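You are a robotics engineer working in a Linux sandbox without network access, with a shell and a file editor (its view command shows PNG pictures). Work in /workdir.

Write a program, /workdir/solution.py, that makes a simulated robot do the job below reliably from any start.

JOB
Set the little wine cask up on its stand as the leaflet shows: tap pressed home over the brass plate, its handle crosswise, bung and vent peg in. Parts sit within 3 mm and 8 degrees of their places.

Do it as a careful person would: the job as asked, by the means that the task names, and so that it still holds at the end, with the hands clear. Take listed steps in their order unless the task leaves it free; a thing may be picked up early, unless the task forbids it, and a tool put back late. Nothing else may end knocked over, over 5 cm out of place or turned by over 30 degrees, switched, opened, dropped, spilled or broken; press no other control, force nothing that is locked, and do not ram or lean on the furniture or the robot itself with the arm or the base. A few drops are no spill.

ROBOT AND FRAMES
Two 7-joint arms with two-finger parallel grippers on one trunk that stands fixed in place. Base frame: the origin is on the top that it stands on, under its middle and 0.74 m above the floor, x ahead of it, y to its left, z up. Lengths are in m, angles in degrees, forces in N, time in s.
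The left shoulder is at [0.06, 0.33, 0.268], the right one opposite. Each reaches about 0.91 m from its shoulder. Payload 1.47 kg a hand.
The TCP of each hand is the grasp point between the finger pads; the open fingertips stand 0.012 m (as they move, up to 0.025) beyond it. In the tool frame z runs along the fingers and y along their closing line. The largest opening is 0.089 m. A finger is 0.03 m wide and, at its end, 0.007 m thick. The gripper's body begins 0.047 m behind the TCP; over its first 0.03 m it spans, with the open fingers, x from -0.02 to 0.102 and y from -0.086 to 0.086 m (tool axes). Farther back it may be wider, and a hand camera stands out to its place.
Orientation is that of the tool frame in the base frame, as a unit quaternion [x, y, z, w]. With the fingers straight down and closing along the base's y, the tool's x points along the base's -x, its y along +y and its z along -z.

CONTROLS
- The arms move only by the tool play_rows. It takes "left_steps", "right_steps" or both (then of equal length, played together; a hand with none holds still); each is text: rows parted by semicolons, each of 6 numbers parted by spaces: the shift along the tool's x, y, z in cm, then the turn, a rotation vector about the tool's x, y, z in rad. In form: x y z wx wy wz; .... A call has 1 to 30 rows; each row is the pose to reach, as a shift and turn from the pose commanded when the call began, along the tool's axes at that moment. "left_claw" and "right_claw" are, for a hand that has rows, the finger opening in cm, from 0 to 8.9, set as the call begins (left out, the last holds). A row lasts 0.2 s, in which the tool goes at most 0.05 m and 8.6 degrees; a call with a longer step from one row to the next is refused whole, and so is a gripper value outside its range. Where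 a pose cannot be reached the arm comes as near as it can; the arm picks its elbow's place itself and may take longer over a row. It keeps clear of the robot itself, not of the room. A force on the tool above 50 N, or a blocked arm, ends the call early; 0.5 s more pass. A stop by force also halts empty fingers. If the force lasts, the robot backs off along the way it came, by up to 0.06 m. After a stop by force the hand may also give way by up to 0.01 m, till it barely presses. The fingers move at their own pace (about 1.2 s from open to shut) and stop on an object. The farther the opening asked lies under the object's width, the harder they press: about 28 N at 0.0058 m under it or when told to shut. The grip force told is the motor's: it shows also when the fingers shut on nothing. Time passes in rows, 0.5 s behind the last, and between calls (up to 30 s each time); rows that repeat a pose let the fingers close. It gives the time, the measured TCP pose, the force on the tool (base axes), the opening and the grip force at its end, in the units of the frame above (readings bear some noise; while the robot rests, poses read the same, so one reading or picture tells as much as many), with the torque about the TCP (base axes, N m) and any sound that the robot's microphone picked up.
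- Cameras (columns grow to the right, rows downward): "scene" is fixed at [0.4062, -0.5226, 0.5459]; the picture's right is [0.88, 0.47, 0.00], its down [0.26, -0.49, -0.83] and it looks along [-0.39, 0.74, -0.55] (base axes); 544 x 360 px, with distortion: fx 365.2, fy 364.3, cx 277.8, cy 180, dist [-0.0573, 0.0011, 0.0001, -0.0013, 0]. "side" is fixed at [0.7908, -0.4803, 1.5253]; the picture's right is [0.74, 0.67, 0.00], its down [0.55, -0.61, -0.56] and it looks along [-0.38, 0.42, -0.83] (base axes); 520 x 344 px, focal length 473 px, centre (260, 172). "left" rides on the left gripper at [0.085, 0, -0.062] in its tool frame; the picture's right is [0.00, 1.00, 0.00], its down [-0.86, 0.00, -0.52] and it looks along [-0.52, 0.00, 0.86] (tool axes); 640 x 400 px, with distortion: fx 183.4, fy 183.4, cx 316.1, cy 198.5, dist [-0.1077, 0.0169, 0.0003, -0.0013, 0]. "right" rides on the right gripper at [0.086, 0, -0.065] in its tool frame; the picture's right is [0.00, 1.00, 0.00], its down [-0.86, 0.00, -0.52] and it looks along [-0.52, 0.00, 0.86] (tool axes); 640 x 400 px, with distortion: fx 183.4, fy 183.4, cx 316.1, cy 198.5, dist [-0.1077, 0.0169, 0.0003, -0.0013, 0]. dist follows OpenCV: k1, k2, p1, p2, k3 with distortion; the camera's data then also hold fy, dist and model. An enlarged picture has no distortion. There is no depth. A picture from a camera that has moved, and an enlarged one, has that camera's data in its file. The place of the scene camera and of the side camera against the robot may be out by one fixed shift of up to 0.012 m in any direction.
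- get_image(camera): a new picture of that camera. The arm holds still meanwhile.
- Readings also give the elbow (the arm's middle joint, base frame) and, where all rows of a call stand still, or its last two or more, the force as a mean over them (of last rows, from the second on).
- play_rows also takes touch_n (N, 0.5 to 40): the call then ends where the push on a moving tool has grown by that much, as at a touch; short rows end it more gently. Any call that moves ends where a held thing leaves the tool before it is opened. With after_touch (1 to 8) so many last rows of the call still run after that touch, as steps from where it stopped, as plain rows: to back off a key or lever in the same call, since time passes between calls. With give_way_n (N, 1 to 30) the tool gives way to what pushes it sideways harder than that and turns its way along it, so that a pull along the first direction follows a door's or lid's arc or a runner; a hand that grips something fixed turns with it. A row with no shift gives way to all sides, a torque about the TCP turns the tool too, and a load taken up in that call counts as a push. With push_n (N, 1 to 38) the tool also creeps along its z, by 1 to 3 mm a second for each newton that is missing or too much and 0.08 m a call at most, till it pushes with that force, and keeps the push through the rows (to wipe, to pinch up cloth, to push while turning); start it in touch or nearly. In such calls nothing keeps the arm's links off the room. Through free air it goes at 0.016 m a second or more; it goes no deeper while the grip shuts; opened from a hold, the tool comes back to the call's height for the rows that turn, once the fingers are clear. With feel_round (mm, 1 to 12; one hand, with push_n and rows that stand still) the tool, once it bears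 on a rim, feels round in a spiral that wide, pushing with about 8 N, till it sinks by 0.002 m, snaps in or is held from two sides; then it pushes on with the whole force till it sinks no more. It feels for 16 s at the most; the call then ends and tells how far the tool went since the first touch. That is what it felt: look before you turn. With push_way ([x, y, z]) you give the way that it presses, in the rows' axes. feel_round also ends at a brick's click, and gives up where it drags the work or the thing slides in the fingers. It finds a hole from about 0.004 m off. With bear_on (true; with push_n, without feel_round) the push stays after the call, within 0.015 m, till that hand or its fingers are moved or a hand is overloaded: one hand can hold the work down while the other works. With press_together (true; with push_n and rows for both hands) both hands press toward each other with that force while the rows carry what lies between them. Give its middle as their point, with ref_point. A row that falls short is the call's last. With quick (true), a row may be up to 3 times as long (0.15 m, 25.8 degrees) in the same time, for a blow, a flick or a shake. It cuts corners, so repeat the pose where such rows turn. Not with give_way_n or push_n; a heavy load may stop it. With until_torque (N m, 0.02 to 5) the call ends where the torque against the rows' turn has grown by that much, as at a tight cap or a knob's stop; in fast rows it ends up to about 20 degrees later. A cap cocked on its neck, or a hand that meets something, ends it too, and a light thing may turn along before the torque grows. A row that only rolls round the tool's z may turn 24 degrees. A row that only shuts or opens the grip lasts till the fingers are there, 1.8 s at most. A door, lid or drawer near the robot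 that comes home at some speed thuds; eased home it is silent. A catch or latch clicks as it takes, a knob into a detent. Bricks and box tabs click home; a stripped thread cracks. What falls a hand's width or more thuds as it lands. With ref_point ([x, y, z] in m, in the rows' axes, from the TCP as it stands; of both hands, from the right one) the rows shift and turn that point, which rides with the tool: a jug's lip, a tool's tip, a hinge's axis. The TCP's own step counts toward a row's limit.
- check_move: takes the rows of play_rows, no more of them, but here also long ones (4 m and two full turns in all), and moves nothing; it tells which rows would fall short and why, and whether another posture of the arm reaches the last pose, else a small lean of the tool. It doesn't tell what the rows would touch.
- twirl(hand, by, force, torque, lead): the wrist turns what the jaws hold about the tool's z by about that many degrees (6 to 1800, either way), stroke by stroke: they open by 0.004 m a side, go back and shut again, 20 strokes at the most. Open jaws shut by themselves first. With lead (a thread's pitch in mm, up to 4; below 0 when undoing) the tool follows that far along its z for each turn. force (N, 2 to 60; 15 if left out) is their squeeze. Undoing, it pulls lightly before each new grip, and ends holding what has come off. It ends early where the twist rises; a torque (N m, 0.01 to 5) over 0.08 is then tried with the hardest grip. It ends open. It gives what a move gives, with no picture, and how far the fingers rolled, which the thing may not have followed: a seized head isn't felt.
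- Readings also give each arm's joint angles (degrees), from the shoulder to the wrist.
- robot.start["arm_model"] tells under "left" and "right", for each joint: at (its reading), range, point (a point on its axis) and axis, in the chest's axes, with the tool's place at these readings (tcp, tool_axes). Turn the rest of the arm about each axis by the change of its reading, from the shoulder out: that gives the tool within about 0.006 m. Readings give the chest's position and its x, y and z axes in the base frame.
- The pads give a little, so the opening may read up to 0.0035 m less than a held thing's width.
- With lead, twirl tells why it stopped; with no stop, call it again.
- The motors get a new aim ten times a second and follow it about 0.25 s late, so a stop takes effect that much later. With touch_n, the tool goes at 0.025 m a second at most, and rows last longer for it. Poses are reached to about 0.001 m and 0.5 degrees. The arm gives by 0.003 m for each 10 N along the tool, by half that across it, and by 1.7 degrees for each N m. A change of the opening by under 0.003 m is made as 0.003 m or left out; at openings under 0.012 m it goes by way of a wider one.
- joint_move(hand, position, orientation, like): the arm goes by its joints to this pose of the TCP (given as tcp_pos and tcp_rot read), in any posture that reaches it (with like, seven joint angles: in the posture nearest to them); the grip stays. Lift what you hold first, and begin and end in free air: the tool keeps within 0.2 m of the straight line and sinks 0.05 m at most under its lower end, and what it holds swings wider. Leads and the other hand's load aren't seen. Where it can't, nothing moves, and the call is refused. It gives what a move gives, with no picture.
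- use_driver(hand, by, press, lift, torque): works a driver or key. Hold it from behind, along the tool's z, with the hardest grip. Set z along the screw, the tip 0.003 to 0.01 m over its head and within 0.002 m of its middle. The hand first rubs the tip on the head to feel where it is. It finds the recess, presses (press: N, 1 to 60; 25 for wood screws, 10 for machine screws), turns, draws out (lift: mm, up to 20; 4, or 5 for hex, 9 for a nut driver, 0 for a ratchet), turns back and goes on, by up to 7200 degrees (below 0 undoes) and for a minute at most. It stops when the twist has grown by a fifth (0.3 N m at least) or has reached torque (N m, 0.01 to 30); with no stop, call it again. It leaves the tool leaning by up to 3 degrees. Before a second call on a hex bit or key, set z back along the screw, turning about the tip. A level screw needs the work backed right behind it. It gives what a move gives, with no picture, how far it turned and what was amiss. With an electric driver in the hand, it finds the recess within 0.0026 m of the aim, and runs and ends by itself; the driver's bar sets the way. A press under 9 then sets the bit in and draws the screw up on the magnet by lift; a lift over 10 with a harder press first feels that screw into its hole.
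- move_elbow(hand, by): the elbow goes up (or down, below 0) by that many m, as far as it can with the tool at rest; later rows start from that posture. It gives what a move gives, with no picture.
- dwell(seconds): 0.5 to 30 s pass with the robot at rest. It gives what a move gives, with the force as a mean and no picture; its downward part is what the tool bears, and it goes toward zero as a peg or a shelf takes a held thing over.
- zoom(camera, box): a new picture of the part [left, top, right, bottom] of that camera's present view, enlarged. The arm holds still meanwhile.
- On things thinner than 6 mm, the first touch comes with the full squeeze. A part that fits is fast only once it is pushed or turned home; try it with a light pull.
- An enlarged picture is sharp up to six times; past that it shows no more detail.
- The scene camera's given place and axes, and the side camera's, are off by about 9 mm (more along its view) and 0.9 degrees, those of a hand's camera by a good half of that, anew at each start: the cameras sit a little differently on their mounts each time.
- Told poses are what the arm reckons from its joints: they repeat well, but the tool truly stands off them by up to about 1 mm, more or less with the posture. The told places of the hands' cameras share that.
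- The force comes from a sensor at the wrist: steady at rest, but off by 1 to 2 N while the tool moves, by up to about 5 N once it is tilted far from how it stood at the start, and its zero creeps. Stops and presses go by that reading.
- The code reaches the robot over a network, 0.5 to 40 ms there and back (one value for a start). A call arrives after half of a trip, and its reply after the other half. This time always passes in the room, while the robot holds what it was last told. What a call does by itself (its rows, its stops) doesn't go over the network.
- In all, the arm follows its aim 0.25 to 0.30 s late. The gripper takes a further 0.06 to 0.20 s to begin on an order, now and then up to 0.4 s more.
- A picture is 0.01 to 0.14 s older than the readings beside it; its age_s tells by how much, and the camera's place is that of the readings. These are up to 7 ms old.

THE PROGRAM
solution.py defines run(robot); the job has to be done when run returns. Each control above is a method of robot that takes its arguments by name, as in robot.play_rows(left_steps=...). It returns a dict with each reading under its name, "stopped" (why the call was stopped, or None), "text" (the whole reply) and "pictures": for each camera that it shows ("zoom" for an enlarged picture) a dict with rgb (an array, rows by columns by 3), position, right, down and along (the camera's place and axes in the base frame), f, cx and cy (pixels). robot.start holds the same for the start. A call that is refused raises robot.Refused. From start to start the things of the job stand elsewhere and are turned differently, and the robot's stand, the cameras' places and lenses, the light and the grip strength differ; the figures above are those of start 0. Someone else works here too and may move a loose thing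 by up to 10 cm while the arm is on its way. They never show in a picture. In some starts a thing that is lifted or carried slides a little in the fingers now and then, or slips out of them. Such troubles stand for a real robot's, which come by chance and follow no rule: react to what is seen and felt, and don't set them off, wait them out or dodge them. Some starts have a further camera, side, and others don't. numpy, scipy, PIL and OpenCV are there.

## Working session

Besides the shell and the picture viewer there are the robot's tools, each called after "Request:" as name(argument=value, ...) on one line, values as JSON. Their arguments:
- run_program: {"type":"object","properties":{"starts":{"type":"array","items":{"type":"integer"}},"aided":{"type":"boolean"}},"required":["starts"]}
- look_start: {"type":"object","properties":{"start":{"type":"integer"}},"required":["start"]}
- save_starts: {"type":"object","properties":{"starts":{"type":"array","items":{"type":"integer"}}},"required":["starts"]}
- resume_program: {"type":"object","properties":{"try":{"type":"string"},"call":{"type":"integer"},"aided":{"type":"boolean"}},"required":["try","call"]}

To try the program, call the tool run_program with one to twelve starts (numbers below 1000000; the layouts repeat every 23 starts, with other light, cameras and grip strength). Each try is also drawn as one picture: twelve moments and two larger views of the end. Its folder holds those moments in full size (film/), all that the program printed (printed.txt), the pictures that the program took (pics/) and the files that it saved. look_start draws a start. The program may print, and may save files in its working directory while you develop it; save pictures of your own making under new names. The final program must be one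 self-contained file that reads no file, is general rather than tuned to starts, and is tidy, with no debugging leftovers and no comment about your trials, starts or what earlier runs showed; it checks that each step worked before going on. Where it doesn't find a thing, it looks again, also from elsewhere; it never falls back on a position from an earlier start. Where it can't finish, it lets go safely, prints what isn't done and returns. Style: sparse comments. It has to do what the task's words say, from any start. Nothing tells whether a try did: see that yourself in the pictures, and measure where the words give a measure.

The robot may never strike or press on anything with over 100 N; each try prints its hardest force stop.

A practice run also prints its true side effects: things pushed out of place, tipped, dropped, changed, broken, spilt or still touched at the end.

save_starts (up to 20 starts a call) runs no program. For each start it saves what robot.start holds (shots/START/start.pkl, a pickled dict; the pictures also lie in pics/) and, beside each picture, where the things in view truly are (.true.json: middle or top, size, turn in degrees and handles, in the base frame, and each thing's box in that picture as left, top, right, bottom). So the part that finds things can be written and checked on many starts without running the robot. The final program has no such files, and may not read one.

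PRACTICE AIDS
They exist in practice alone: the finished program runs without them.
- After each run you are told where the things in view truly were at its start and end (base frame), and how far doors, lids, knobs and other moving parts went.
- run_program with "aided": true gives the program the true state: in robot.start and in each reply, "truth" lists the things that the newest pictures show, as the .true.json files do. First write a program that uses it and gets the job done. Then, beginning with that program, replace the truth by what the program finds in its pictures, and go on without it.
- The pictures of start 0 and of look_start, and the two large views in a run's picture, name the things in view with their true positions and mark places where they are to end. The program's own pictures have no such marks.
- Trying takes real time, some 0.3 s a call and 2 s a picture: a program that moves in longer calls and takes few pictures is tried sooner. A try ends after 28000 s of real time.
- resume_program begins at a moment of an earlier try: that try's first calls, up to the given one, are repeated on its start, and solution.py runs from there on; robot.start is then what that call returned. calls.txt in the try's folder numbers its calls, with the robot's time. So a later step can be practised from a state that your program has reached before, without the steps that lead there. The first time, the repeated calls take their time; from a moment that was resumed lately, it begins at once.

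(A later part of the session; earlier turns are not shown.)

```bash
cd /workdir; cat dev/p3_vision.py; cat dev/e22.py; cat dev/dbg.py; cat dev/res.py; cat dev/which.json; cat build.sh rv.sh
```

```text
BINS = 8


def edge_maps(image, contrast=5.0):
    """For each edge direction, a map from 0 to 1 of how clearly a sharp edge runs through each pixel."""
    gx = cv2.Sobel(image, cv2.CV_32F, 1, 0, ksize=1)
    gy = cv2.Sobel(image, cv2.CV_32F, 0, 1, ksize=1)
    maps = []
    for a in np.arange(BINS) * np.pi / BINS:
        c, s = np.cos(a), np.sin(a)
        along, beside = np.zeros((2, 9, 9), np.float32)
        for t in range(-3, 4):
            along[round(4 + t * c), round(4 - t * s)] += 1 / 7
        for t in (-4, 4):
            beside[round(4 + t * s), round(4 + t * c)] = 0.4
        g = cv2.filter2D(cv2.addWeighted(gx, c, gy, s, 0), -1, along)
        g = np.sqrt(cv2.transform(g * g, np.ones((1, 3), np.float32)))
        maps.append(np.maximum(0, g - cv2.filter2D(g, -1, beside)))
    maps = np.array(maps)
    maps *= maps >= 0.75 * maps.max(0)
    return maps / (maps + contrast)


def edge_bin(normals):
    return np.round(np.arctan2(normals[:, 1], normals[:, 0]) * BINS / np.pi).astype(int) % BINS


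class View:
    """A picture with its camera; mount is the correction of the camera's told pose."""

    def __init__(self, picture, mount, tool=None, opening=0.0):
        self.image = cv2.GaussianBlur(np.asarray(picture["rgb"], np.float32), (0, 0), 0.8)
        self.size = np.array(self.image.shape[1::-1])
        self.focal = np.array([picture["f"], picture.get("fy", picture["f"])])
        self.centre = np.array([picture["cx"], picture["cy"]]) - 0.5
        self.dist = np.array(picture.get("dist", np.zeros(5)), float)
        self.told = frame(picture["position"], [picture[k] for k in ("right", "down", "along")])
        self.mount, self.tool, self.opening = mount, tool, opening
        self.hand = [] if tool is None else [(make_gripper(opening), tool)]
        self._maps = None

    @property
    def pose(self):
        return self.told @ self.mount

    @property
    def maps(self):
        if self._maps is None:
            self._maps = edge_maps(self.image)
        return self._maps

    def pixels(self, C):
        """Pixels of points given in the camera's frame; far off the picture where it can't see them."""
        xy = C[..., :2] / np.maximum(C[..., 2:], 1e-3)
        x, y = xy[..., 0], xy[..., 1]
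        r = np.minimum(x * x + y * y, 7.0)
        k1, k2, p1, p2 = self.dist[:4]
        bent = xy * (1 + k1 * r + k2 * r * r)[..., None]
        bent += np.stack([2 * p1 * x * y + p2 * (r + 2 * x * x), p1 * (r + 2 * y * y) + 2 * p2 * x * y], -1)
        return np.where(C[..., 2:] > 0.01, np.clip(bent * self.focal + self.centre, -9999, 9999), -9999)

    def project(self, points):
        return self.pixels(apply(inv(self.pose), points))

    def inside(self, uv):
        return ((uv > 5) & (uv < self.size - 6)).all(-1)

    def sample(self, uv):
        uv = uv.astype(np.float32)
        return cv2.remap(self.image, uv[..., 0], uv[..., 1], cv2.INTER_LINEAR, borderMode=cv2.BORDER_REPLICATE)

    def sees(self, points, others=()):
        ok = self.inside(self.project(points))
        for shape, T in list(others) + self.hand:
            back = inv(T)
            ok[ok] = ~shape.hides(apply(back, self.pose[:3, 3]), apply(back, points[ok]), 0.3 * MM)
        return ok

    def trace(self, shape, T, others=()):
        """The visible edge points of a part: pixels, edge normals, and pixel motion for twists of the part."""
        eye = apply(inv(T), self.pose[:3, 3])
        P, D = shape.edges(eye)
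        ok = self.sees(apply(T, P), others)
        ok[ok] = ~shape.hides(eye, P[ok], -0.15 * MM)
        ok &= norm(np.cross(unit(P - eye), D), axis=1) > 0.2
        M = inv(self.pose) @ T
        P, D, R = P[ok], D[ok], M[:3, :3]
        C = apply(M, P)
        uv = self.pixels(C)
        rate = np.stack([(self.pixels(C + 1e-6 * e) - uv) / 1e-6 for e in (X, Y, Z)], -1)
        tangent = unit(np.einsum("nij,nj->ni", rate, D @ R.T))
        return uv, tangent[:, ::-1] * (-1, 1), np.concatenate([rate @ R, np.cross(P[:, None], rate @ R)], 2)

    def nearest_edges(self, uv, normals, reach):
        """Offset along each normal to the likeliest edge within about reach pixels, and its strength from 0 to 1."""
        steps = np.arange(-reach - 5, reach + 5.1, 0.5)
        lines = uv[:, None] + steps[:, None] * normals[:, None]
        tangents = (normals[:, ::-1] * (-1, 1))[:, None]
        profile = np.mean([self.sample(lines + t * tangents) for t in (-3, -1.5, 0, 1.5, 3)], 0)
        slope = norm(profile[:, 4:] - profile[:, :-4], axis=2)
        sharp = np.maximum(0, slope[:, 7:-7] - 0.8 * np.minimum(slope[:, :-14], slope[:, 14:]))
        slope, steps = slope[:, 6:-6], steps[9:-9]
        peak = (slope[:, 1:-1] >= slope[:, :-2]) & (slope[:, 1:-1] >= slope[:, 2:])
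        strength = peak * sharp / (sharp + 5.0)
        i, k = np.arange(len(uv)), (strength * np.exp(-0.5 * (steps / reach) ** 2)).argmax(1)
        a, b, c = slope[i, k], slope[i, k + 1], slope[i, k + 2]
        return steps[k] + 0.25 * np.clip((a - c) / np.minimum(a - 2 * b + c, -1e-6), -1, 1), strength[i, k]


def scan(views, shape, T, sigma, others):
    """The best match on a grid over the pose's three least certain freedoms."""
    traces = [(view, *view.trace(shape, T, others)) for view in views]
    traces = [t for t in traces if len(t[1])]
    if not traces:
        return T
    motion = np.sqrt(np.mean(np.concatenate([t[3] for t in traces]) ** 2, (0, 1)) * 2) * sigma
    free = [k for k in np.argsort(-motion)[:3] if motion[k] > 0.8]
    if not free:
        return T
    step = max(1.5, (np.prod(5 * motion[free]) / 12000) ** (1 / len(free)))
    axes = [np.arange(-n, n + 1) * step / m for m in motion[free] for n in [int(2.5 * m / step + 0.5)]]
    grid = np.stack(np.meshgrid(*axes), -1).reshape(-1, len(free))
    score, count = np.zeros(len(grid)), 0
    for view, uv, normals, rate in traces:
        some = slice(None, None, 1 + len(uv) // 350)
        width = 2 * int(step / 2 + 0.3) + 1
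        maps = np.array([cv2.blur(cv2.dilate(m, np.ones((width, width))), (3, 3)) for m in view.maps])
        moved = uv[some] + np.tensordot(grid * sigma[free], rate[some][:, :, free], (1, 2))
        at = np.clip(moved + 0.5, 0, view.size - 1).astype(np.int32)
        score += maps[edge_bin(normals[some]), at[..., 1], at[..., 0]].sum(1)
        count += at.shape[1]
    v = np.zeros(6)
    v[free] = grid[np.argmax(score / count - 0.004 * (grid ** 2).sum(1))] * sigma[free]
    return T @ twist(v)


def refine(views, shape, T, prior, sigma, others, reaches=(5, 4, 3, 2, 2)):
    """Robust least squares on the offsets of the edges."""
    for reach in reaches:
        rows = [np.zeros((0, 8))]
        for view in views:
            uv, normals, rate = view.trace(shape, T, others)
            if len(uv):
                rows.append(np.column_stack([*view.nearest_edges(uv, normals, reach),
                                             np.einsum("ni,nij->nj", normals, rate) * sigma]))
        rows = np.vstack(rows)
        offset, strength, J = rows[:, 0], rows[:, 1], rows[:, 2:]
        sofar = np.divide(untwist(inv(prior) @ T), sigma, out=np.zeros(6), where=sigma > 0)
        v = np.zeros(6)
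        for width in (1.0, 0.6, 0.4, 0.4):
            w = 0.5 * strength ** 2 / (1 + ((offset - J @ v) / (width * reach)) ** 2) ** 2
            v = np.linalg.solve(J.T @ (J * w[:, None]) + np.eye(6), J.T @ (w * offset) - sofar)
        T = T @ twist(v * sigma)
    return T


def edge_hits(views, shape, T, others):
    """From 0 to 1 for each visible edge point: how well it lies on an edge; and how far it faces the part's x and y."""
    hits, weights = [np.zeros(0)], [np.zeros((0, 2))]
    for view in views:
        uv, normals, rate = view.trace(shape, T, others)
        if len(uv):
            offset, strength = view.nearest_edges(uv, normals, 2)
            hits.append(np.minimum(1, strength / 0.6) * np.exp(-0.5 * (offset / 1.2) ** 2))
            weights.append(unit(np.einsum("ni,nij->nj", normals, rate[:, :, :3]))[:, :2] ** 2)
    return np.concatenate(hits), np.concatenate(weights)


def match(views, shape, T, others=()):
    """From 0 to 1: how well the part's visible edges lie on edges in the pictures, also those that run crosswise."""
    hits, weights = edge_hits(views, shape, T, others)
    overall = hits.sum() / max(len(hits), 30)
    return (overall + min((hits @ weights + 2 * overall) / (weights.sum(0) + 2))) / 2


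def support(views, shape, T, others=()):
    """Like match, but summed, so that a pose gains nothing by hiding edges."""
    return (edge_hits(views, shape, T, others)[0] - 0.4).sum()


def fit(views, shape, T, sigma, others=()):
    """Pose of a part near T, and its match."""
    found = refine(views, shape, scan(views, shape, T, sigma, others), T, sigma, others)
    return found, match(views, shape, found, others)


def plan_grid(centre, half, cell, z):
    ticks = np.arange(-half, half + 1) * cell
    return np.stack(np.broadcast_arrays(centre[0] + ticks, centre[1] + ticks[:, None], z), -1)


def peaks(score, count, spacing):
    """Rows and columns of the highest values, no two within spacing of each other."""
    score = score.copy()
    for _ in range(count):
        j, i = np.unravel_index(score.argmax(), score.shape)
        yield j, i
        score[max(0, j - spacing):j + spacing + 1, max(0, i - spacing):i + spacing + 1] = -np.inf


def candidates(views, shape, rests, centre, radius, period, others, count):
    """Likely poses of a part, count for each way it may rest, from plan views at its edges' heights; best first."""
    extent = max(norm(apply(rest, shape.corners)[:, :2], axis=1).max() for rest in rests)
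    cell = min(1.25 * MM, norm(shape.corners, axis=1).max() / 40)
    margin, half, layer = int(extent / cell) + 2, int(radius / cell), 5 * cell
    spots = plan_grid(centre, half, cell, 0)[::2, ::2]

    @cache
    def windows(level):
        total = 0
        for view in views:
            uv = view.project(plan_grid(centre, half + margin, cell, level * layer))
            found = edge_maps(view.sample(uv), shape.contrast) * view.inside(uv).astype(np.float32)
            near = [cv2.blur(cv2.dilate(m, np.ones((3, 3))), (3, 3)) for m in found]
            total += np.array([m - 0.7 * cv2.blur(m, (15, 15)) for m in near])
        return sliding_window_view(total, (2 * half + 1,) * 2, (1, 2))[..., ::2, ::2]

    found = []
    for rest in rests:
        eye = apply(inv(rest), Z)
        P, D = shape.edges(eye)
        ok = np.flatnonzero(~shape.hides(eye, P, -0.15 * MM) & (abs(D @ rest[2, :3]) < 0.8))
        weight, ok = np.sqrt(len(ok)), ok[::1 + len(ok) // 160]
        P, D = apply(rest, P[ok]), D[ok] @ rest[:3, :3].T
        levels, yaws, scores = np.round(P[:, 2] / layer), np.arange(0, period, min(15, 250 / margin)), []
        for yaw in yaws:
            R = turn(Z, yaw)[:2, :2]
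            i, j = np.round(P[:, :2] @ R.T / cell).astype(int).T + margin
            bins = edge_bin((D[:, :2] @ R.T)[:, ::-1] * (-1, 1))
            scores.append(sum(windows(level)[bins[k], j[k], i[k]].sum(0)
                              for level in np.unique(levels) for k in [levels == level]))
        score, best = np.max(scores, 0) / len(ok), np.argmax(scores, 0)
        score[clearance(spots + Z * apply(rest, shape.core)[2], others) < 3 * MM] = -1
        found += [(weight * score[j, i], flat(*spots[j, i], yaws[best[j, i]]) @ rest)
                  for j, i in peaks(score, count, margin // 3)]
    return [T for _, T in sorted(found, key=lambda f: -f[0])]


def resting(shape, T):
    """The part, turned by T, on the bench with its middle over the origin."""
    return shift(*-apply(T, shape.middle)[:2], -apply(T, shape.corners)[:, 2].min()) @ T


def leanings(shape, period):
    """The part on the bench, tilted every way; of tilts that look alike, only one."""
    for pitch in range(0, 181, 15):
        count = max(1, round(np.sin(np.radians(pitch)) * period / 15))
        for yaw in np.arange(count) * period / count:
            yield resting(shape, turn(X, pitch) @ turn(Z, yaw))


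def tumbled(views, shape, period, spot, radius, others, guesses):
    """Pose of a part that lies anyhow near spot, on something about as high, or as one of the guesses; its match."""
    rests = [raised(T, max(spot[2], 0.014) + dz) for T in leanings(shape, period) for dz in (-0.013, 0.003)]
    sigma = spread(3, 3, 3, 6, 6, 4)
    found = [refine(views, shape, T, T, sigma, others, (12, 8, 5, 4, 3))
             for T in guesses + candidates(views, shape, rests, spot, radius, 360, others, 1)[:60]]
    for scale, count in ((1, 8), (0.5, 4), (0.3, 1)):
        found = sorted(found, key=lambda T: -support(views, shape, T, others))[:count]
        found = [fit(views, shape, T, sigma * scale, others)[0] for T in found]
    return found[0], np.mean([fit([view], shape, found[0], sigma * 0.1, others)[1] for view in views])


def changes(before, after, size, others):
    """Spots on the bench where a thing of about that size shows in the later picture alone, each after its score."""
    cell = 2 * MM
    grid = plan_grid(after.tool[:2, 3] - (0.03, 0), 125, cell, 0.022)
    old, new = (norm(np.gradient(np.log(view.sample(view.project(grid)) + 20), axis=(0, 1)), axis=(0, 3))
                for view in (before, after))
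    seen = after.sees(grid.reshape(-1, 3), others).reshape(new.shape).astype(np.float32)
    fresh = np.clip(new - 1.3 * cv2.dilate(old, np.ones((3, 3))) - 0.01, 0, 0.05) * cv2.erode(seen, np.ones((5, 5)))
    score = cv2.GaussianBlur(fresh, (0, 0), size / 3 / cell)
    return [(score[j, i], grid[j, i] * (1, 1, 0)) for j, i in peaks(score, 8, int((0.015 + size / 2) / cell))]


def camera_mount(sightings, shape):
    """Mount correction that reconciles (view, fitted pose) pairs of one part on the bench; the part's pose, the misfit."""
    marks = shape.points[::8]
    seen = [apply(inv(view.pose) @ T, marks) for view, T in sightings]
    first = sightings[0][1]

    def part(v):
        return flat(first[0, 3] + v[6], first[1, 3] + v[7], 0, bearing(first) + np.degrees(v[8]))

    def misfit(v):
        rows = []
        for (view, _), C in zip(sightings, seen):
            D = apply(inv(view.told @ twist(v[:6])) @ part(v), marks)
            rows.append((unit(D) - unit(C)) * norm(C, axis=1, keepdims=True) / MM)
        return np.r_[np.concatenate(rows).ravel(), v[:6] / spread(5, 5, 10, 0.5, 0.5, 0.5)]
    best = least_squares(misfit, np.zeros(9), x_scale=0.01)
    return twist(best.x[:6]), part(best.x), np.sqrt(3 * np.mean(best.fun[:-6] ** 2)) * MM


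# experiment: the whole job, with staged drops in fetch
import traceback, os, json
_cfg = json.load(open('/workdir/dev/which.json'))
_rng = np.random.default_rng(int.from_bytes(os.urandom(4), 'little'))
_todo = list(_rng.permutation(_cfg['parts'])[:_cfg.get('count', 9)])
def _name(job, part): return 'saddle%d' % job.saddles.index(part) if part in job.saddles else part.shape.name.split()[-1]
_fetch = Job.fetch
def fetch(job, part, above):
    arm = part.arm
    if _name(job, part) not in _todo or arm.load is part:
        return _fetch(job, part, above)
    _todo.remove(_name(job, part))
    job.take(part); job.lift(arm); arm.rise(_rng.uniform(0.0, 0.05))
    transit = _rng.random() < _cfg.get('transit', 0.4)
    if transit:
        T = shift(*_rng.uniform(0.1, 0.5) * (job.place(part) - part.pose)[:2, 3]) @ arm.aim @ turn(Z, _rng.uniform(-20, 20))
        attempt(job.go, arm, T)
    arm.move(shift(*_rng.normal(0, 0.003, 2)) @ arm.aim @ twist(np.r_[0, 0, 0, np.radians(_rng.normal(0, 4, 3))]))
    hold = arm.hold; arm.unload(); part.lost = True
    arm.grip(min(0.088, hold.width + 0.012)); log('DROPPED', part.shape.name, 'transit' if transit else 'above', fmt(part.pose), '#%d' % _n[0])
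    _save(job)
    raise Trouble('staged drop')
Job.fetch = fetch
_set_up = Recovery.set_up
def set_up(self, part):
    n0 = _n[0]
    try: _set_up(self, part)
    except Trouble as e:
        log('RESULT fail', part.shape.name, 'calls %d-%d' % (n0, _n[0]), e); raise
    log('RESULT ok', part.shape.name, 'calls %d-%d' % (n0, _n[0]))
Recovery.set_up = set_up
if 'resume' in _cfg:
    _Job, _run = Job, run
    def run(robot):
        global Job
        start, folder, n, first = _cfg['resume']
        job = resume(robot, start, folder, n)
        steps = job.steps(); steps = steps[[name for name, _ in steps].index(first):]
        job.steps = lambda: steps
        Job = lambda robot: job
        _run(robot)


# ---------------- development hooks (not part of the final program) ----------------
import pickle, base64, time as _time
np.set_printoptions(precision=2, suppress=True, linewidth=200)
_n = [0]; _last = [None]
def fmt(T): return '(%.1f %.1f %.1f | yaw %.2f tilt %.2f)' % (*(T[:3, 3] * 1000), bearing(T), tilt(T))
def tw(T):
    v = untwist(T); return '[%.2f %.2f %.2f | %.2f %.2f %.2f]' % (*(v[:3] * 1000), *np.degrees(v[3:]))
def log(*a):
    with open('log.txt', 'a') as f: print(*a, file=f)
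_call = Arm.call
def _logged(self, control, **args):
    try:
        r = _call(self, control, **args)
    except Exception as e:
        if 'left the fingers' in str(e): _n[0] += 1
        log('   EXC #%d' % _n[0], self.side, control, fmt(self.pose), str(e)[:300], '|', str(self.readings.get('stopped'))[:100], self.heard); raise
    _n[0] += 1
    if control in ('zoom', 'get_image'): return r
    o = {k: v for k, v in args.items() if not k.endswith('steps') and k not in ('hand', 'like', 'orientation', 'position')}
    log('   #%d t=%.1f' % (_n[0], r['time']), self.side[0], control[:5], o, fmt(self.pose), 'F', self.read('ft_force'), 'M', self.read('wrist_torque'),
        'op %.1f/%.0fN' % (self.opening * 1000, self.read('grip_force')), r.get('stopped') or '',
        self.read('joint angles').round(0) if control == 'joint_move' else '')
    if r.get('heard'): log('      HEARD', r['heard'])
    for k in ('short', 'felt', 'slid'):
        if k in r['text']:
            i = r['text'].index(k); log('      text:', r['text'][max(0, i - 100):i + 160].replace('\n', ' / ')); break
    return r
Arm.call = _logged
_view = View.__init__
def _keep(self, picture, *a, **k):
    _view(self, picture, *a, **k); self.picture = picture; self.n = _n[0]; _last[0] = self
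View.__init__ = _keep
_fit = fit
_k = [0]; _tried = []
def fit(views, shape, T, sigma, others=()):
    found, m = _fit(views, shape, T, sigma, others)
    _k[0] += 1; _tried.append((found, m))
    with open('fits.pkl', 'ab') as f:
        pickle.dump((_k[0], [(v.n, v.mount.copy(), v.tool, v.opening) for v in views], shape.name, T, sigma, [(s.name, P) for s, P in others], found, m), f)
    return found, m
def overlay(v, shape, T, others, m, tag=''):
    im = np.ascontiguousarray(np.asarray(v.picture['rgb'])[:, :, ::-1]).copy()
    uv, n = v.trace(shape, T, others)[:2]
    if len(uv):
        o, st = v.nearest_edges(uv, n, 2)
        for u, a, b in zip(uv, o, st):
            cv2.circle(im, tuple(int(round(c * 16)) for c in u), 16, (0, 255, 0) if abs(a) < 1.2 and b > .3 else (255, 0, 255), -1, cv2.LINE_AA, 4)
    cv2.putText(im, '#%d %s %.2f' % (v.n, shape.name, m), (5, 392), 0, .6, (0, 255, 255), 2)
    cv2.imwrite('v%03d%s.jpg' % (v.n, tag), im, [1, 88])
_measure = Job.measure
def measure(self, arm, part, sigma, shape=None, *a, **k):
    before = part.pose; _tried.clear(); k0 = _k[0] + 1
    q = _measure(self, arm, part, sigma, shape, *a, **k)
    T, m = (part.pose, q) if q else max(_tried, key=lambda f: f[1])
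    log('  %s v%03d' % ('see' if q else 'MISS', _n[0]), ('held ' if arm.load is part else '') + (shape or part.shape).name, fmt(T), 'm %.2f' % m, 'moved', tw(inv(before) @ T), 'fit%d' % k0)
    overlay(_last[0], shape or part.shape, T, self.others(part), m)
    return q
Job.measure = measure
_spot = Job.spot
def spot(self, view, part, *a, **k):
    _tried.clear(); r = _spot(self, view, part, *a, **k)
    log('  spot v%03d' % view.n, part.shape.name, *['%s %.2f' % (fmt(T), m) for T, m in _tried], '->', len(r))
    return r
Job.spot = spot

_go = Job.go
def go(self, arm, T):
    if self.base.known:
        g = gap(make_hand(round(arm.opening, 3)), T, self.others(arm.load))
        if g < 0.002: log('  GAP %.1f' % (g * 1000), arm.side, fmt(T))
    return _go(self, arm, T)
Job.go = go
_tumbled = tumbled
def tumbled(views, shape, period, spot, radius, others, guesses):
    t0 = _time.process_time()
    T, m = _tumbled(views, shape, period, spot, radius, others, guesses)
    log('  tumbled', shape.name, 'views', [v.n for v in views], 'spot', spot * 1000, 'r %.0f' % (radius * 1000), '->', fmt(T), 'x-axis', T[:3, 0], 'm %.2f' % m, '%.1fs' % (_time.process_time() - t0))
    for v in views: overlay(v, shape, T, others, m)
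    return T, m
_plans = Recovery.plans
def plans(self, part):
    t0 = _time.process_time()
    for arm, T, grip, station in _plans(self, part):
        log('  plan', arm.side, 'part', fmt(T), 'tool', fmt(T @ grip.pose), 'w %.0f' % (grip.width * 1000), 'station', fmt(station), 'tool', fmt(station @ grip.pose), '%.1fs' % (_time.process_time() - t0))
        yield arm, T, grip, station
    log('  no more plans %.1fs' % (_time.process_time() - t0))
Recovery.plans = plans

def _wrap(cls, name):
    f = getattr(cls, name)
    def g(self, *a, **k):
        label = ' '.join(x.shape.name for x in a if isinstance(x, Part))
        log('>>', name, label, '#%d' % _n[0])
        try:
            return f(self, *a, **k)
        except Trouble as e:
            log('!!', name, e); raise
        finally:
            if name in _STEPS:
                log('== after', name, label, '#%d' % _n[0], *['%s %s' % (p.shape.name, tw(inv(self.place(p)) @ p.pose)) for p in self.places if p.carrier is self.places[p][0] and p.known and (not label or p in a)])
                _save(self)
    setattr(cls, name, g)
def _save(job):
    ix = lambda c: None if c is None else c.side if isinstance(c, Arm) else job.parts.index(c)
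    pickle.dump(dict(mounts=(job.left.mount, job.right.mount), parts=[(ix(p.carrier), p.local, p.taken_from, p.lost) for p in job.parts],
                     fixtures=[T for _, T in job.fixtures], tap_home=job.tap_home,
                     before=[(v.picture, v.tool, v.opening) for v in job.recovery.before] if _n[0] and not _same(job) else _where[0]), open('state%d.pkl' % _n[0], 'wb'))
_seen, _where = [None], [None]
def _same(job):
    if job.recovery.before is _seen[0]: return True
    _seen[0], _where[0] = job.recovery.before, 'state%d.pkl' % _n[0]
    return False
_STEPS = ('survey', 'note_bench', 'set_on_base', 'make_room', 'set_tap', 'centre_cask', 'set_handle', 'set_plug')
for _name in _STEPS + ('take', 'lower', 'brace', 'insert_tap', 'drive_tap', 'feed', 'calibrate', 'search', 'put_back'):
    _wrap(Job, _name)
for _name in ('find', 'drag', 'pick_up', 'set_down', 'set_up', 'overview'):
    _wrap(Recovery, _name)
_cm = camera_mount
def camera_mount(*a):
    r = _cm(*a); log('  mount', tw(r[0]), fmt(r[1]), 'misfit %.2f' % (r[2] * 1000)); return r


def resume(robot, start, folder, n):
    st = pickle.load(open(f'/workdir/shots/{start}/start.pkl', 'rb'))
    now = dict(robot.start)
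    class R: pass
    r = R(); r.start = st
    job = Job(r)
    for a in (job.left, job.right):
        a.robot = robot; a.readings.update({k: v for k, v in now.items() if k != 'pictures'}); a.aim = a.pose; a.calibrated = True
    S = pickle.load(open(f'{folder}/state{n}.pkl', 'rb'))
    job.left.mount[:], job.right.mount[:] = S['mounts']
    for p, (c, T, taken, lost) in zip(job.parts, S['parts']):
        p.local, p.taken_from, p.lost = T, taken, lost
        p.carrier = None if c is None else getattr(job, c) if isinstance(c, str) else job.parts[c]
        if isinstance(c, str): p.carrier.load, p.carrier.hold, p.carrier.source = p, p.grip, taken @ p.grip.pose
    job.fixtures += [(CHOCK, T) for T in S['fixtures'][1:]]
    job.tap_home = S['tap_home']
    before = S['before']
    if isinstance(before, str): before = pickle.load(open(f'{folder}/{before}', 'rb'))['before']
    job.recovery.before = [View(p, getattr(job, side).mount, tool, opening) for (p, tool, opening), (side, _) in zip(before, LOOKOUTS)]
    _n[0] = n
    return job
{"parts":["saddle0","saddle1","rail","cask","tap","handle","bung","peg"],"count":3,"transit":0.3}
#!/bin/bash
# usage: build.sh final | dev [extra files]
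cd /workdir/dev
if [ "$1" = final ]; then cat p[1-9]_*.py > ../solution.py
elif [ "$1" = dev ]; then shift; cat p[1-9]_*.py dbg.py "$@" > ../solution.py
fi
python3 -m py_compile ../solution.py && wc -l ../solution.py
#!/bin/bash
# recovery log digest
for d in "$@"; do echo "--- $d"; grep -E "DROPPED|RESULT|tumbled|plan|drag|^!! (find|pick|set_down|take|put)|MISS|GAP|EXC|>> (overview)" runs/$d/log.txt | ./sl.sh | sed -E 's/ views \[([0-9]+)[^]]*\]/ v\1/; s/x-axis \[[^]]*\] //; s/ m 0\.([0-9]+)/ m\1/; s/([0-9])\.[0-9]*([] )])/\1\2/g; s/ \| / /g; s/the (left|right) arm refused: it found no way there.*/REFUSED/; s/ (yaw|tilt) / /g' | cut -c1-150 | uniq; done
```

```bash
cd /workdir; cat dev/off.py dev/o7.py dev/o9.py; ls runs/032*; cat sl.sh
```

```text
"""offline harness: the job's state from a run, without a robot"""
import os, pickle, time, glob, sys
os.environ['OMP_NUM_THREADS'] = os.environ['OPENBLAS_NUM_THREADS'] = '1'
_src = ''.join(open(f).read() for f in sorted(glob.glob('/workdir/dev/p[1-9]_*.py')))
exec(compile(_src, 'sol', 'exec'))
_n = [0]
exec(open('/workdir/dev/res.py').read())
np.set_printoptions(precision=2, suppress=True, linewidth=200)
def fmt(T): return '(%.1f %.1f %.1f | yaw %.0f tilt %.0f)' % (*(T[:3, 3] * 1000), bearing(T), tilt(T))
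class Fake: start = {}
def state(run, n):
    start = int(run.split('start')[1].split('_')[0])
    return resume(Fake, start % 23, '/workdir/runs/' + run, n)
from o4 import *
# random landings: first plan and its time
rng = np.random.default_rng(int(sys.argv[1])); run, n = sys.argv[2], int(sys.argv[3])
WAYS = {'tap': [(91, 0), (91, 180), (174, 0)], 'handle': [(103, 90)], 'bung': [(65, 0), (180, 0), (90, 0)], 'peg': [(88, 0)], 'rail': [(90, 0), (180, 0)], 'saddle': [(90, 0), (180, 0)]}
for name in sys.argv[4:]:
    for way in WAYS[name]:
        for _ in range(3):
            job = state(run, n); part = job.saddles[0] if name == 'saddle' else getattr(job, name)
            if part in job.holes:
                for p in job.holes:
                    if p is part: break
                    p.put(job.place(p), job.host(p))
            c = part.pose[:2, 3]
            for _ in range(99):
                T = lie(part, *(c + rng.normal(0, .045, 2)), rng.uniform(0, 360), *way)
                if clearance(apply(T, part.shape.skin), job.recovery.obstacles(part)).min() > 0 and T[0, 3] < job.recovery.reach_ahead + .03: break
            part.put(T); part.lost = True; t = time.time()
            p = next(job.recovery.plans(part), None)
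            print(name, way, '(%.0f %.0f)' % tuple(T[:2, 3] * 1000), 'NO PLAN' if p is None else '%s w%.0f leans %.0f %.0f -> %s' % (p[0].side, p[2].width * 1000, 180 - tilt(p[1] @ p[2].pose), 180 - tilt(p[3] @ p[2].pose), fmt(p[3])), '%.0fs' % (time.time() - t), flush=True)
exec(open('off.py').read())
job=state('032_start2',71 if 0 else sorted(int(f.split('state')[-1][:-4]) for f in glob.glob('/workdir/runs/032_start2/state*.pkl'))[1]); R=job.recovery
p=job.saddles[0]; p.taken_from=p.pose; p.put(flat(.289,-.06,.006,90)@turn(X,90)); p.lost=True
for S in R.stations(p):
    t=time.time(); G=R.grips(p,S[0]) if S else []
    ok=[(T,g) for T,g in G[:300] if R.passes(p,T,g) and R.passes(p,S[0],g)]
    print(len(S),S and fmt(S[0]),'grips',len(G),'pass',len(ok),'%.1fs'%(time.time()-t))
    for T,g in G[:5]+ok[:8]: print('   w%.0f'%(g.width*1000),(g.pose[:3,3]*1000).round(),'lean %.0f %.0f'%(180-tilt(T@g.pose),180-tilt(S[0]@g.pose)),R.passes(p,T,g),R.passes(p,S[0],g),R.has_room(job.right,p,T@g.pose,g.opening))
    break
runs/032_start0:
calls.txt
film
film.png
fits.pkl
log.txt
pics
printed.txt
solution.py
state49.pkl
state61.pkl
state71.pkl
v028.jpg
v030.jpg
v035.jpg
v037.jpg
v041.jpg
v043.jpg
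v047.jpg
v049.jpg
v064.jpg
v076.jpg
v080.jpg
v084.jpg
v088.jpg
v092.jpg
v096.jpg
v1002.jpg
v1006.jpg
v1010.jpg
v1021.jpg
v1027.jpg
v1029.jpg
v1046.jpg
v105.jpg
v1050.jpg
v1054.jpg
v1058.jpg
v1062.jpg
v1066.jpg
v1076.jpg
v1082.jpg
v1084.jpg
v1101.jpg
v1105.jpg
v1109.jpg
v1113.jpg
v1117.jpg
v1121.jpg
v1131.jpg
v1137.jpg
v1139.jpg
v114.jpg
v1156.jpg
v116.jpg
v1160.jpg
v1164.jpg
v1168.jpg
v1172.jpg
v1176.jpg
v1186.jpg
v1192.jpg
v1194.jpg
v1209.jpg
v1213.jpg
v1217.jpg
v1221.jpg
v1225.jpg
v1229.jpg
v1237.jpg
v1243.jpg
v1245.jpg
v1262.jpg
v1266.jpg
v1270.jpg
v1274.jpg
v1278.jpg
v1282.jpg
v1290.jpg
v1296.jpg
v1298.jpg
v131.jpg
v1315.jpg
v1319.jpg
v1323.jpg
v1327.jpg
v1331.jpg
v1335.jpg
v1345.jpg
v135.jpg
v1351.jpg
v1353.jpg
v1369.jpg
v1373.jpg
v1377.jpg
v1381.jpg
v1385.jpg
v1389.jpg
v139.jpg
v1399.jpg
v1405.jpg
v1407.jpg
v1422.jpg
v1426.jpg
v143.jpg
v1430.jpg
v1438.jpg
v1442.jpg
v1446.jpg
v1457.jpg
v1463.jpg
v1465.jpg
v147.jpg
v1482.jpg
v1486.jpg
v1490.jpg
v1494.jpg
v1498.jpg
v1502.jpg
v151.jpg
v1512.jpg
v1518.jpg
v1520.jpg
v1535.jpg
v1539.jpg
v1543.jpg
v1551.jpg
v1555.jpg
v1559.jpg
v1570.jpg
v1576.jpg
v1578.jpg
v159.jpg
v1593.jpg
v1597.jpg
v1601.jpg
v1609.jpg
v1613.jpg
v1617.jpg
v1628.jpg
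v1634.jpg
v1636.jpg
v164.jpg
v1651.jpg
v1655.jpg
v1659.jpg
v1667.jpg
v1671.jpg
v1675.jpg
v168.jpg
v1686.jpg
v1692.jpg
v1694.jpg
v172.jpg
v181.jpg
v185.jpg
v189.jpg
v205.jpg
v209.jpg
v213.jpg
v217.jpg
v221.jpg
v225.jpg
v237.jpg
v241.jpg
v245.jpg
v249.jpg
v253.jpg
v257.jpg
v269.jpg
v273.jpg
v277.jpg
v281.jpg
v285.jpg
v289.jpg
v301.jpg
v305.jpg
v309.jpg
v313.jpg
v317.jpg
v321.jpg
v333.jpg
v337.jpg
v341.jpg
v345.jpg
v349.jpg
v353.jpg
v369.jpg
v373.jpg
v377.jpg
v384.jpg
v388.jpg
v392.jpg
v399.jpg
v407.jpg
v409.jpg
v424.jpg
v428.jpg
v432.jpg
v440.jpg
v444.jpg
v448.jpg
v459.jpg
v465.jpg
v467.jpg
v484.jpg
v488.jpg
v492.jpg
v500.jpg
v504.jpg
v508.jpg
v516.jpg
v522.jpg
v524.jpg
v539.jpg
v543.jpg
v547.jpg
v555.jpg
v559.jpg
v563.jpg
v574.jpg
v580.jpg
v582.jpg
v599.jpg
v603.jpg
v607.jpg
v611.jpg
v615.jpg
v619.jpg
v629.jpg
v635.jpg
v637.jpg
v652.jpg
v656.jpg
v660.jpg
v664.jpg
v668.jpg
v672.jpg
v680.jpg
v686.jpg
v688.jpg
v703.jpg
v707.jpg
v711.jpg
v719.jpg
v723.jpg
v727.jpg
v738.jpg
v744.jpg
v746.jpg
v763.jpg
v767.jpg
v771.jpg
v775.jpg
v779.jpg
v783.jpg
v793.jpg
v799.jpg
v801.jpg
v816.jpg
v820.jpg
v824.jpg
v828.jpg
v832.jpg
v836.jpg
v844.jpg
v850.jpg
v852.jpg
v869.jpg
v873.jpg
v877.jpg
v881.jpg
v885.jpg
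v889.jpg
v905.jpg
v911.jpg
v913.jpg
v928.jpg
v932.jpg
v936.jpg
v944.jpg
v948.jpg
v952.jpg
v963.jpg
v969.jpg
v971.jpg
v986.jpg
v990.jpg
v994.jpg

runs/032_start10:
calls.txt
film
film.png
fits.pkl
log.txt
pics
printed.txt
solution.py
state108.pkl
state132.pkl
state145.pkl
state181.pkl
state232.pkl
state243.pkl
state270.pkl
state272.pkl
state49.pkl
state61.pkl
state85.pkl
v028.jpg
v030.jpg
v035.jpg
v037.jpg
v041.jpg
v043.jpg
v047.jpg
v049.jpg
v064.jpg
v072.jpg
v073.jpg
v076.jpg
v084.jpg
v085.jpg
v088.jpg
v096.jpg
v097.jpg
v100.jpg
v107.jpg
v108.jpg
v111.jpg
v119.jpg
v120.jpg
v123.jpg
v131.jpg
v132.jpg
v135.jpg
v150.jpg
v154.jpg
v158.jpg
v162.jpg
v166.jpg
v170.jpg
v176.jpg
v185.jpg
v189.jpg
v193.jpg
v197.jpg
v201.jpg
v205.jpg
v211.jpg
v219.jpg
v220.jpg
v223.jpg
v231.jpg
v232.jpg
v245.jpg
v246.jpg
v256.jpg
v260.jpg
v279.jpg
v283.jpg
v287.jpg
v291.jpg
v295.jpg
v299.jpg
v312.jpg
v316.jpg
v320.jpg
v328.jpg
v332.jpg
v336.jpg
v347.jpg
v355.jpg
v357.jpg
v372.jpg
v376.jpg
v380.jpg
v384.jpg
v388.jpg
v392.jpg
v397.jpg
v401.jpg
v407.jpg
v416.jpg
v420.jpg
v424.jpg
v428.jpg
v432.jpg
v436.jpg
v443.jpg
v447.jpg
v463.jpg
v467.jpg
v471.jpg
v475.jpg
v479.jpg
v483.jpg
v488.jpg
v492.jpg
v504.jpg
v508.jpg
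v512.jpg
v516.jpg
v520.jpg
v524.jpg
v532.jpg
v540.jpg
v542.jpg
v557.jpg
v561.jpg
v565.jpg
v569.jpg
v573.jpg
v577.jpg
v582.jpg
v588.jpg
v603.jpg
v607.jpg
v611.jpg
v615.jpg
v619.jpg
v623.jpg
v628.jpg
v634.jpg

runs/032_start2:
calls.txt
film
film.png
fits.pkl
log.txt
pics
printed.txt
solution.py
state56.pkl
state68.pkl
state78.pkl
v029.jpg
v031.jpg
v036.jpg
v038.jpg
v042.jpg
v044.jpg
v048.jpg
v050.jpg
v054.jpg
v056.jpg
v071.jpg
v083.jpg
v087.jpg
v091.jpg
v095.jpg
v099.jpg
v1011.jpg
v1015.jpg
v1019.jpg
v1023.jpg
v1027.jpg
v103.jpg
v1031.jpg
v1038.jpg
v1044.jpg
v1046.jpg
v1060.jpg
v1064.jpg
v1068.jpg
v1072.jpg
v1076.jpg
v1080.jpg
v1087.jpg
v1093.jpg
v1095.jpg
v1109.jpg
v111.jpg
v1113.jpg
v1117.jpg
v1121.jpg
v1125.jpg
v1129.jpg
v1136.jpg
v1142.jpg
v1144.jpg
v1158.jpg
v1162.jpg
v1166.jpg
v1170.jpg
v1174.jpg
v1178.jpg
v1185.jpg
v119.jpg
v1191.jpg
v1193.jpg
v1207.jpg
v121.jpg
v1211.jpg
v1215.jpg
v1219.jpg
v1223.jpg
v1227.jpg
v1234.jpg
v1240.jpg
v1242.jpg
v1255.jpg
v1259.jpg
v1263.jpg
v1267.jpg
v1271.jpg
v1275.jpg
v1282.jpg
v1288.jpg
v1290.jpg
v1303.jpg
v1307.jpg
v1311.jpg
v1315.jpg
v1319.jpg
v1323.jpg
v1330.jpg
v1336.jpg
v1338.jpg
v1352.jpg
v1356.jpg
v136.jpg
v1360.jpg
v1364.jpg
v1368.jpg
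v1372.jpg
v1379.jpg
v1385.jpg
v1387.jpg
v140.jpg
v1401.jpg
v1405.jpg
v1409.jpg
v1413.jpg
v1417.jpg
v1421.jpg
v1428.jpg
v1434.jpg
v1436.jpg
v144.jpg
v1449.jpg
v1453.jpg
v1457.jpg
v1461.jpg
v1465.jpg
v1469.jpg
v1476.jpg
v148.jpg
v1482.jpg
v1484.jpg
v1498.jpg
v1502.jpg
v1506.jpg
v1510.jpg
v1514.jpg
v1518.jpg
v152.jpg
v1525.jpg
v1531.jpg
v1533.jpg
v1547.jpg
v1551.jpg
v1555.jpg
v1559.jpg
v156.jpg
v1563.jpg
v1567.jpg
v1574.jpg
v1580.jpg
v1582.jpg
v1596.jpg
v1600.jpg
v1604.jpg
v1608.jpg
v1612.jpg
v1616.jpg
v1623.jpg
v1629.jpg
v163.jpg
v1631.jpg
v1644.jpg
v1648.jpg
v1652.jpg
v1656.jpg
v1660.jpg
v1664.jpg
v1671.jpg
v1677.jpg
v1679.jpg
v169.jpg
v1693.jpg
v1697.jpg
v1701.jpg
v1705.jpg
v1709.jpg
v171.jpg
v1713.jpg
v1720.jpg
v1726.jpg
v1728.jpg
v1741.jpg
v1745.jpg
v1749.jpg
v1753.jpg
v1757.jpg
v1761.jpg
v1768.jpg
v1774.jpg
v1776.jpg
v1790.jpg
v1794.jpg
v1798.jpg
v1802.jpg
v1806.jpg
v1810.jpg
v1817.jpg
v1823.jpg
v1825.jpg
v184.jpg
v188.jpg
v192.jpg
v196.jpg
v200.jpg
v204.jpg
v211.jpg
v217.jpg
v219.jpg
v232.jpg
v236.jpg
v240.jpg
v244.jpg
v248.jpg
v252.jpg
v259.jpg
v265.jpg
v267.jpg
v280.jpg
v284.jpg
v288.jpg
v292.jpg
v296.jpg
v300.jpg
v307.jpg
v313.jpg
v315.jpg
v328.jpg
v332.jpg
v336.jpg
v340.jpg
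v344.jpg
v348.jpg
v355.jpg
v361.jpg
v363.jpg
v377.jpg
v381.jpg
v385.jpg
v389.jpg
v393.jpg
v397.jpg
v404.jpg
v410.jpg
v412.jpg
v426.jpg
v430.jpg
v434.jpg
v438.jpg
v442.jpg
v446.jpg
v453.jpg
v459.jpg
v461.jpg
v475.jpg
v479.jpg
v483.jpg
v487.jpg
v491.jpg
v495.jpg
v502.jpg
v508.jpg
v510.jpg
v525.jpg
v529.jpg
v533.jpg
v537.jpg
v541.jpg
v545.jpg
v552.jpg
v558.jpg
v560.jpg
v573.jpg
v577.jpg
v581.jpg
v585.jpg
v589.jpg
v593.jpg
v600.jpg
v606.jpg
v608.jpg
v621.jpg
v625.jpg
v629.jpg
v633.jpg
v637.jpg
v641.jpg
v648.jpg
v654.jpg
v656.jpg
v670.jpg
v674.jpg
v678.jpg
v682.jpg
v686.jpg
v690.jpg
v697.jpg
v703.jpg
v705.jpg
v718.jpg
v722.jpg
v726.jpg
v730.jpg
v734.jpg
v738.jpg
v745.jpg
v751.jpg
v753.jpg
v767.jpg
v771.jpg
v775.jpg
v779.jpg
v783.jpg
v787.jpg
v794.jpg
v800.jpg
v802.jpg
v816.jpg
v820.jpg
v824.jpg
v828.jpg
v832.jpg
v836.jpg
v843.jpg
v849.jpg
v851.jpg
v865.jpg
v869.jpg
v873.jpg
v877.jpg
v881.jpg
v885.jpg
v892.jpg
v898.jpg
v900.jpg
v913.jpg
v917.jpg
v921.jpg
v925.jpg
v929.jpg
v933.jpg
v940.jpg
v946.jpg
v948.jpg
v962.jpg
v966.jpg
v970.jpg
v974.jpg
v978.jpg
v982.jpg
v989.jpg
v995.jpg
v997.jpg

runs/032_start4:
calls.txt
film
film.png
fits.pkl
log.txt
pics
printed.txt
solution.py
state113.pkl
state139.pkl
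state149.pkl
state202.pkl
state213.pkl
state264.pkl
state272.pkl
state308.pkl
state323.pkl
state466.pkl
state468.pkl
state470.pkl
state472.pkl
state474.pkl
state476.pkl
state55.pkl
state67.pkl
state89.pkl
v028.jpg
v030.jpg
v035.jpg
v037.jpg
v041.jpg
v043.jpg
v047.jpg
v049.jpg
v053.jpg
v055.jpg
v070.jpg
v078.jpg
v079.jpg
v082.jpg
v088.jpg
v089.jpg
v092.jpg
v100.jpg
v101.jpg
v104.jpg
v106.jpg
v112.jpg
v113.jpg
v116.jpg
v124.jpg
v125.jpg
v128.jpg
v130.jpg
v138.jpg
v139.jpg
v142.jpg
v154.jpg
v158.jpg
v162.jpg
v166.jpg
v170.jpg
v174.jpg
v181.jpg
v190.jpg
v191.jpg
v194.jpg
v201.jpg
v202.jpg
v215.jpg
v216.jpg
v226.jpg
v232.jpg
v242.jpg
v262.jpg
v264.jpg
v270.jpg
v271.jpg
v276.jpg
v277.jpg
v283.jpg
v292.jpg
v294.jpg
v304.jpg
v308.jpg
v311.jpg
v316.jpg
v328.jpg
v332.jpg
v336.jpg
v352.jpg
v356.jpg
v360.jpg
v364.jpg
v368.jpg
v372.jpg
v376.jpg
v380.jpg
v384.jpg
v390.jpg
v395.jpg
v404.jpg
v406.jpg
v413.jpg
v422.jpg
v439.jpg
v443.jpg
v447.jpg
v451.jpg
v455.jpg
v459.jpg
v466.jpg
v468.jpg
v470.jpg
v472.jpg
v474.jpg
v476.jpg

runs/032_start6:
calls.txt
film
film.png
fits.pkl
log.txt
pics
printed.txt
solution.py
state106.pkl
state128.pkl
state138.pkl
state191.pkl
state202.pkl
state258.pkl
state266.pkl
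state283.pkl
state48.pkl
state60.pkl
state83.pkl
v027.jpg
v029.jpg
v034.jpg
v036.jpg
v040.jpg
v042.jpg
v046.jpg
v048.jpg
v063.jpg
v071.jpg
v072.jpg
v075.jpg
v082.jpg
v083.jpg
v086.jpg
v094.jpg
v095.jpg
v098.jpg
v105.jpg
v106.jpg
v109.jpg
v117.jpg
v118.jpg
v121.jpg
v127.jpg
v128.jpg
v131.jpg
v143.jpg
v147.jpg
v151.jpg
v155.jpg
v159.jpg
v165.jpg
v171.jpg
v179.jpg
v180.jpg
v183.jpg
v190.jpg
v191.jpg
v204.jpg
v205.jpg
v215.jpg
v219.jpg
v227.jpg
v231.jpg
v256.jpg
v258.jpg
v264.jpg
v265.jpg
v270.jpg
v271.jpg
v276.jpg
v288.jpg
v292.jpg
v296.jpg
v300.jpg
v304.jpg
v308.jpg
v313.jpg
v317.jpg
v325.jpg
v327.jpg
v347.jpg
v349.jpg
v351.jpg
v354.jpg
v358.jpg
v362.jpg
v373.jpg
v393.jpg
v395.jpg
v397.jpg
v400.jpg
v404.jpg
v408.jpg
v419.jpg
v439.jpg
v441.jpg
v443.jpg
v446.jpg
v450.jpg
v454.jpg
v465.jpg
v485.jpg
v487.jpg
v489.jpg
v492.jpg
v496.jpg
v500.jpg
v511.jpg
v524.jpg
v528.jpg
v532.jpg
v550.jpg
v554.jpg
v565.jpg
v569.jpg
v573.jpg
v584.jpg
v599.jpg
v609.jpg
v611.jpg
v627.jpg
v631.jpg
v635.jpg
v639.jpg
v643.jpg
v647.jpg
v657.jpg
v661.jpg
v669.jpg
v671.jpg
v682.jpg
v693.jpg
v704.jpg
v715.jpg
v725.jpg
v736.jpg
v745.jpg
v747.jpg
v749.jpg
v752.jpg
v756.jpg
v760.jpg
v778.jpg
v782.jpg
v786.jpg
v790.jpg
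v794.jpg
v798.jpg
v812.jpg
v828.jpg
v832.jpg
v836.jpg
v840.jpg
v844.jpg
v848.jpg
v861.jpg

runs/032_start8:
calls.txt
film
film.png
fits.pkl
log.txt
pics
printed.txt
solution.py
state109.pkl
state119.pkl
state292.pkl
state306.pkl
state316.pkl
state373.pkl
state384.pkl
state438.pkl
state446.pkl
state483.pkl
state51.pkl
state535.pkl
state550.pkl
state63.pkl
state696.pkl
state699.pkl
state718.pkl
state86.pkl
v030.jpg
v032.jpg
v037.jpg
v039.jpg
v043.jpg
v045.jpg
v049.jpg
v051.jpg
v066.jpg
v074.jpg
v075.jpg
v078.jpg
v085.jpg
v086.jpg
v089.jpg
v097.jpg
v098.jpg
v101.jpg
v108.jpg
v109.jpg
v112.jpg
v124.jpg
v128.jpg
v132.jpg
v136.jpg
v140.jpg
v144.jpg
v157.jpg
v168.jpg
v170.jpg
v188.jpg
v192.jpg
v196.jpg
v200.jpg
v204.jpg
v208.jpg
v218.jpg
v227.jpg
v229.jpg
v244.jpg
v248.jpg
v252.jpg
v256.jpg
v260.jpg
v264.jpg
v270.jpg
v278.jpg
v279.jpg
v282.jpg
v291.jpg
v292.jpg
v294.jpg
v299.jpg
v303.jpg
v304.jpg
v305.jpg
v306.jpg
v309.jpg
v321.jpg
v325.jpg
v329.jpg
v336.jpg
v340.jpg
v347.jpg
v353.jpg
v360.jpg
v361.jpg
v364.jpg
v372.jpg
v373.jpg
v386.jpg
v387.jpg
v397.jpg
v403.jpg
v413.jpg
v436.jpg
v438.jpg
v444.jpg
v445.jpg
v450.jpg
v451.jpg
v457.jpg
v466.jpg
v468.jpg
v479.jpg
v483.jpg
v486.jpg
v491.jpg
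v500.jpg
v502.jpg
v515.jpg
v535.jpg
v537.jpg
v538.jpg
v543.jpg
v555.jpg
v559.jpg
v563.jpg
v567.jpg
v571.jpg
v575.jpg
v583.jpg
v591.jpg
v593.jpg
v607.jpg
v611.jpg
v615.jpg
v619.jpg
v623.jpg
v627.jpg
v634.jpg
v640.jpg
v650.jpg
v652.jpg
v669.jpg
v671.jpg
v673.jpg
v675.jpg
v677.jpg
v679.jpg
v696.jpg
v699.jpg
v704.jpg
v705.jpg
v708.jpg
v716.jpg
v717.jpg
#!/bin/bash
# short log
sed -E "s/(right|left)_claw/claw/; s/'push_way': \[[^]]*\]//; s/stopped in row ([0-9]+) \([a-z]+ hand\): the force on the tool changed.*/TOUCH \1/; s/([0-9]\.[0-9]{2})[0-9]{6,}/\1/g; s/play_ \{\}/play/; s/ +/ /g" "$@" | cut -c1-230
```

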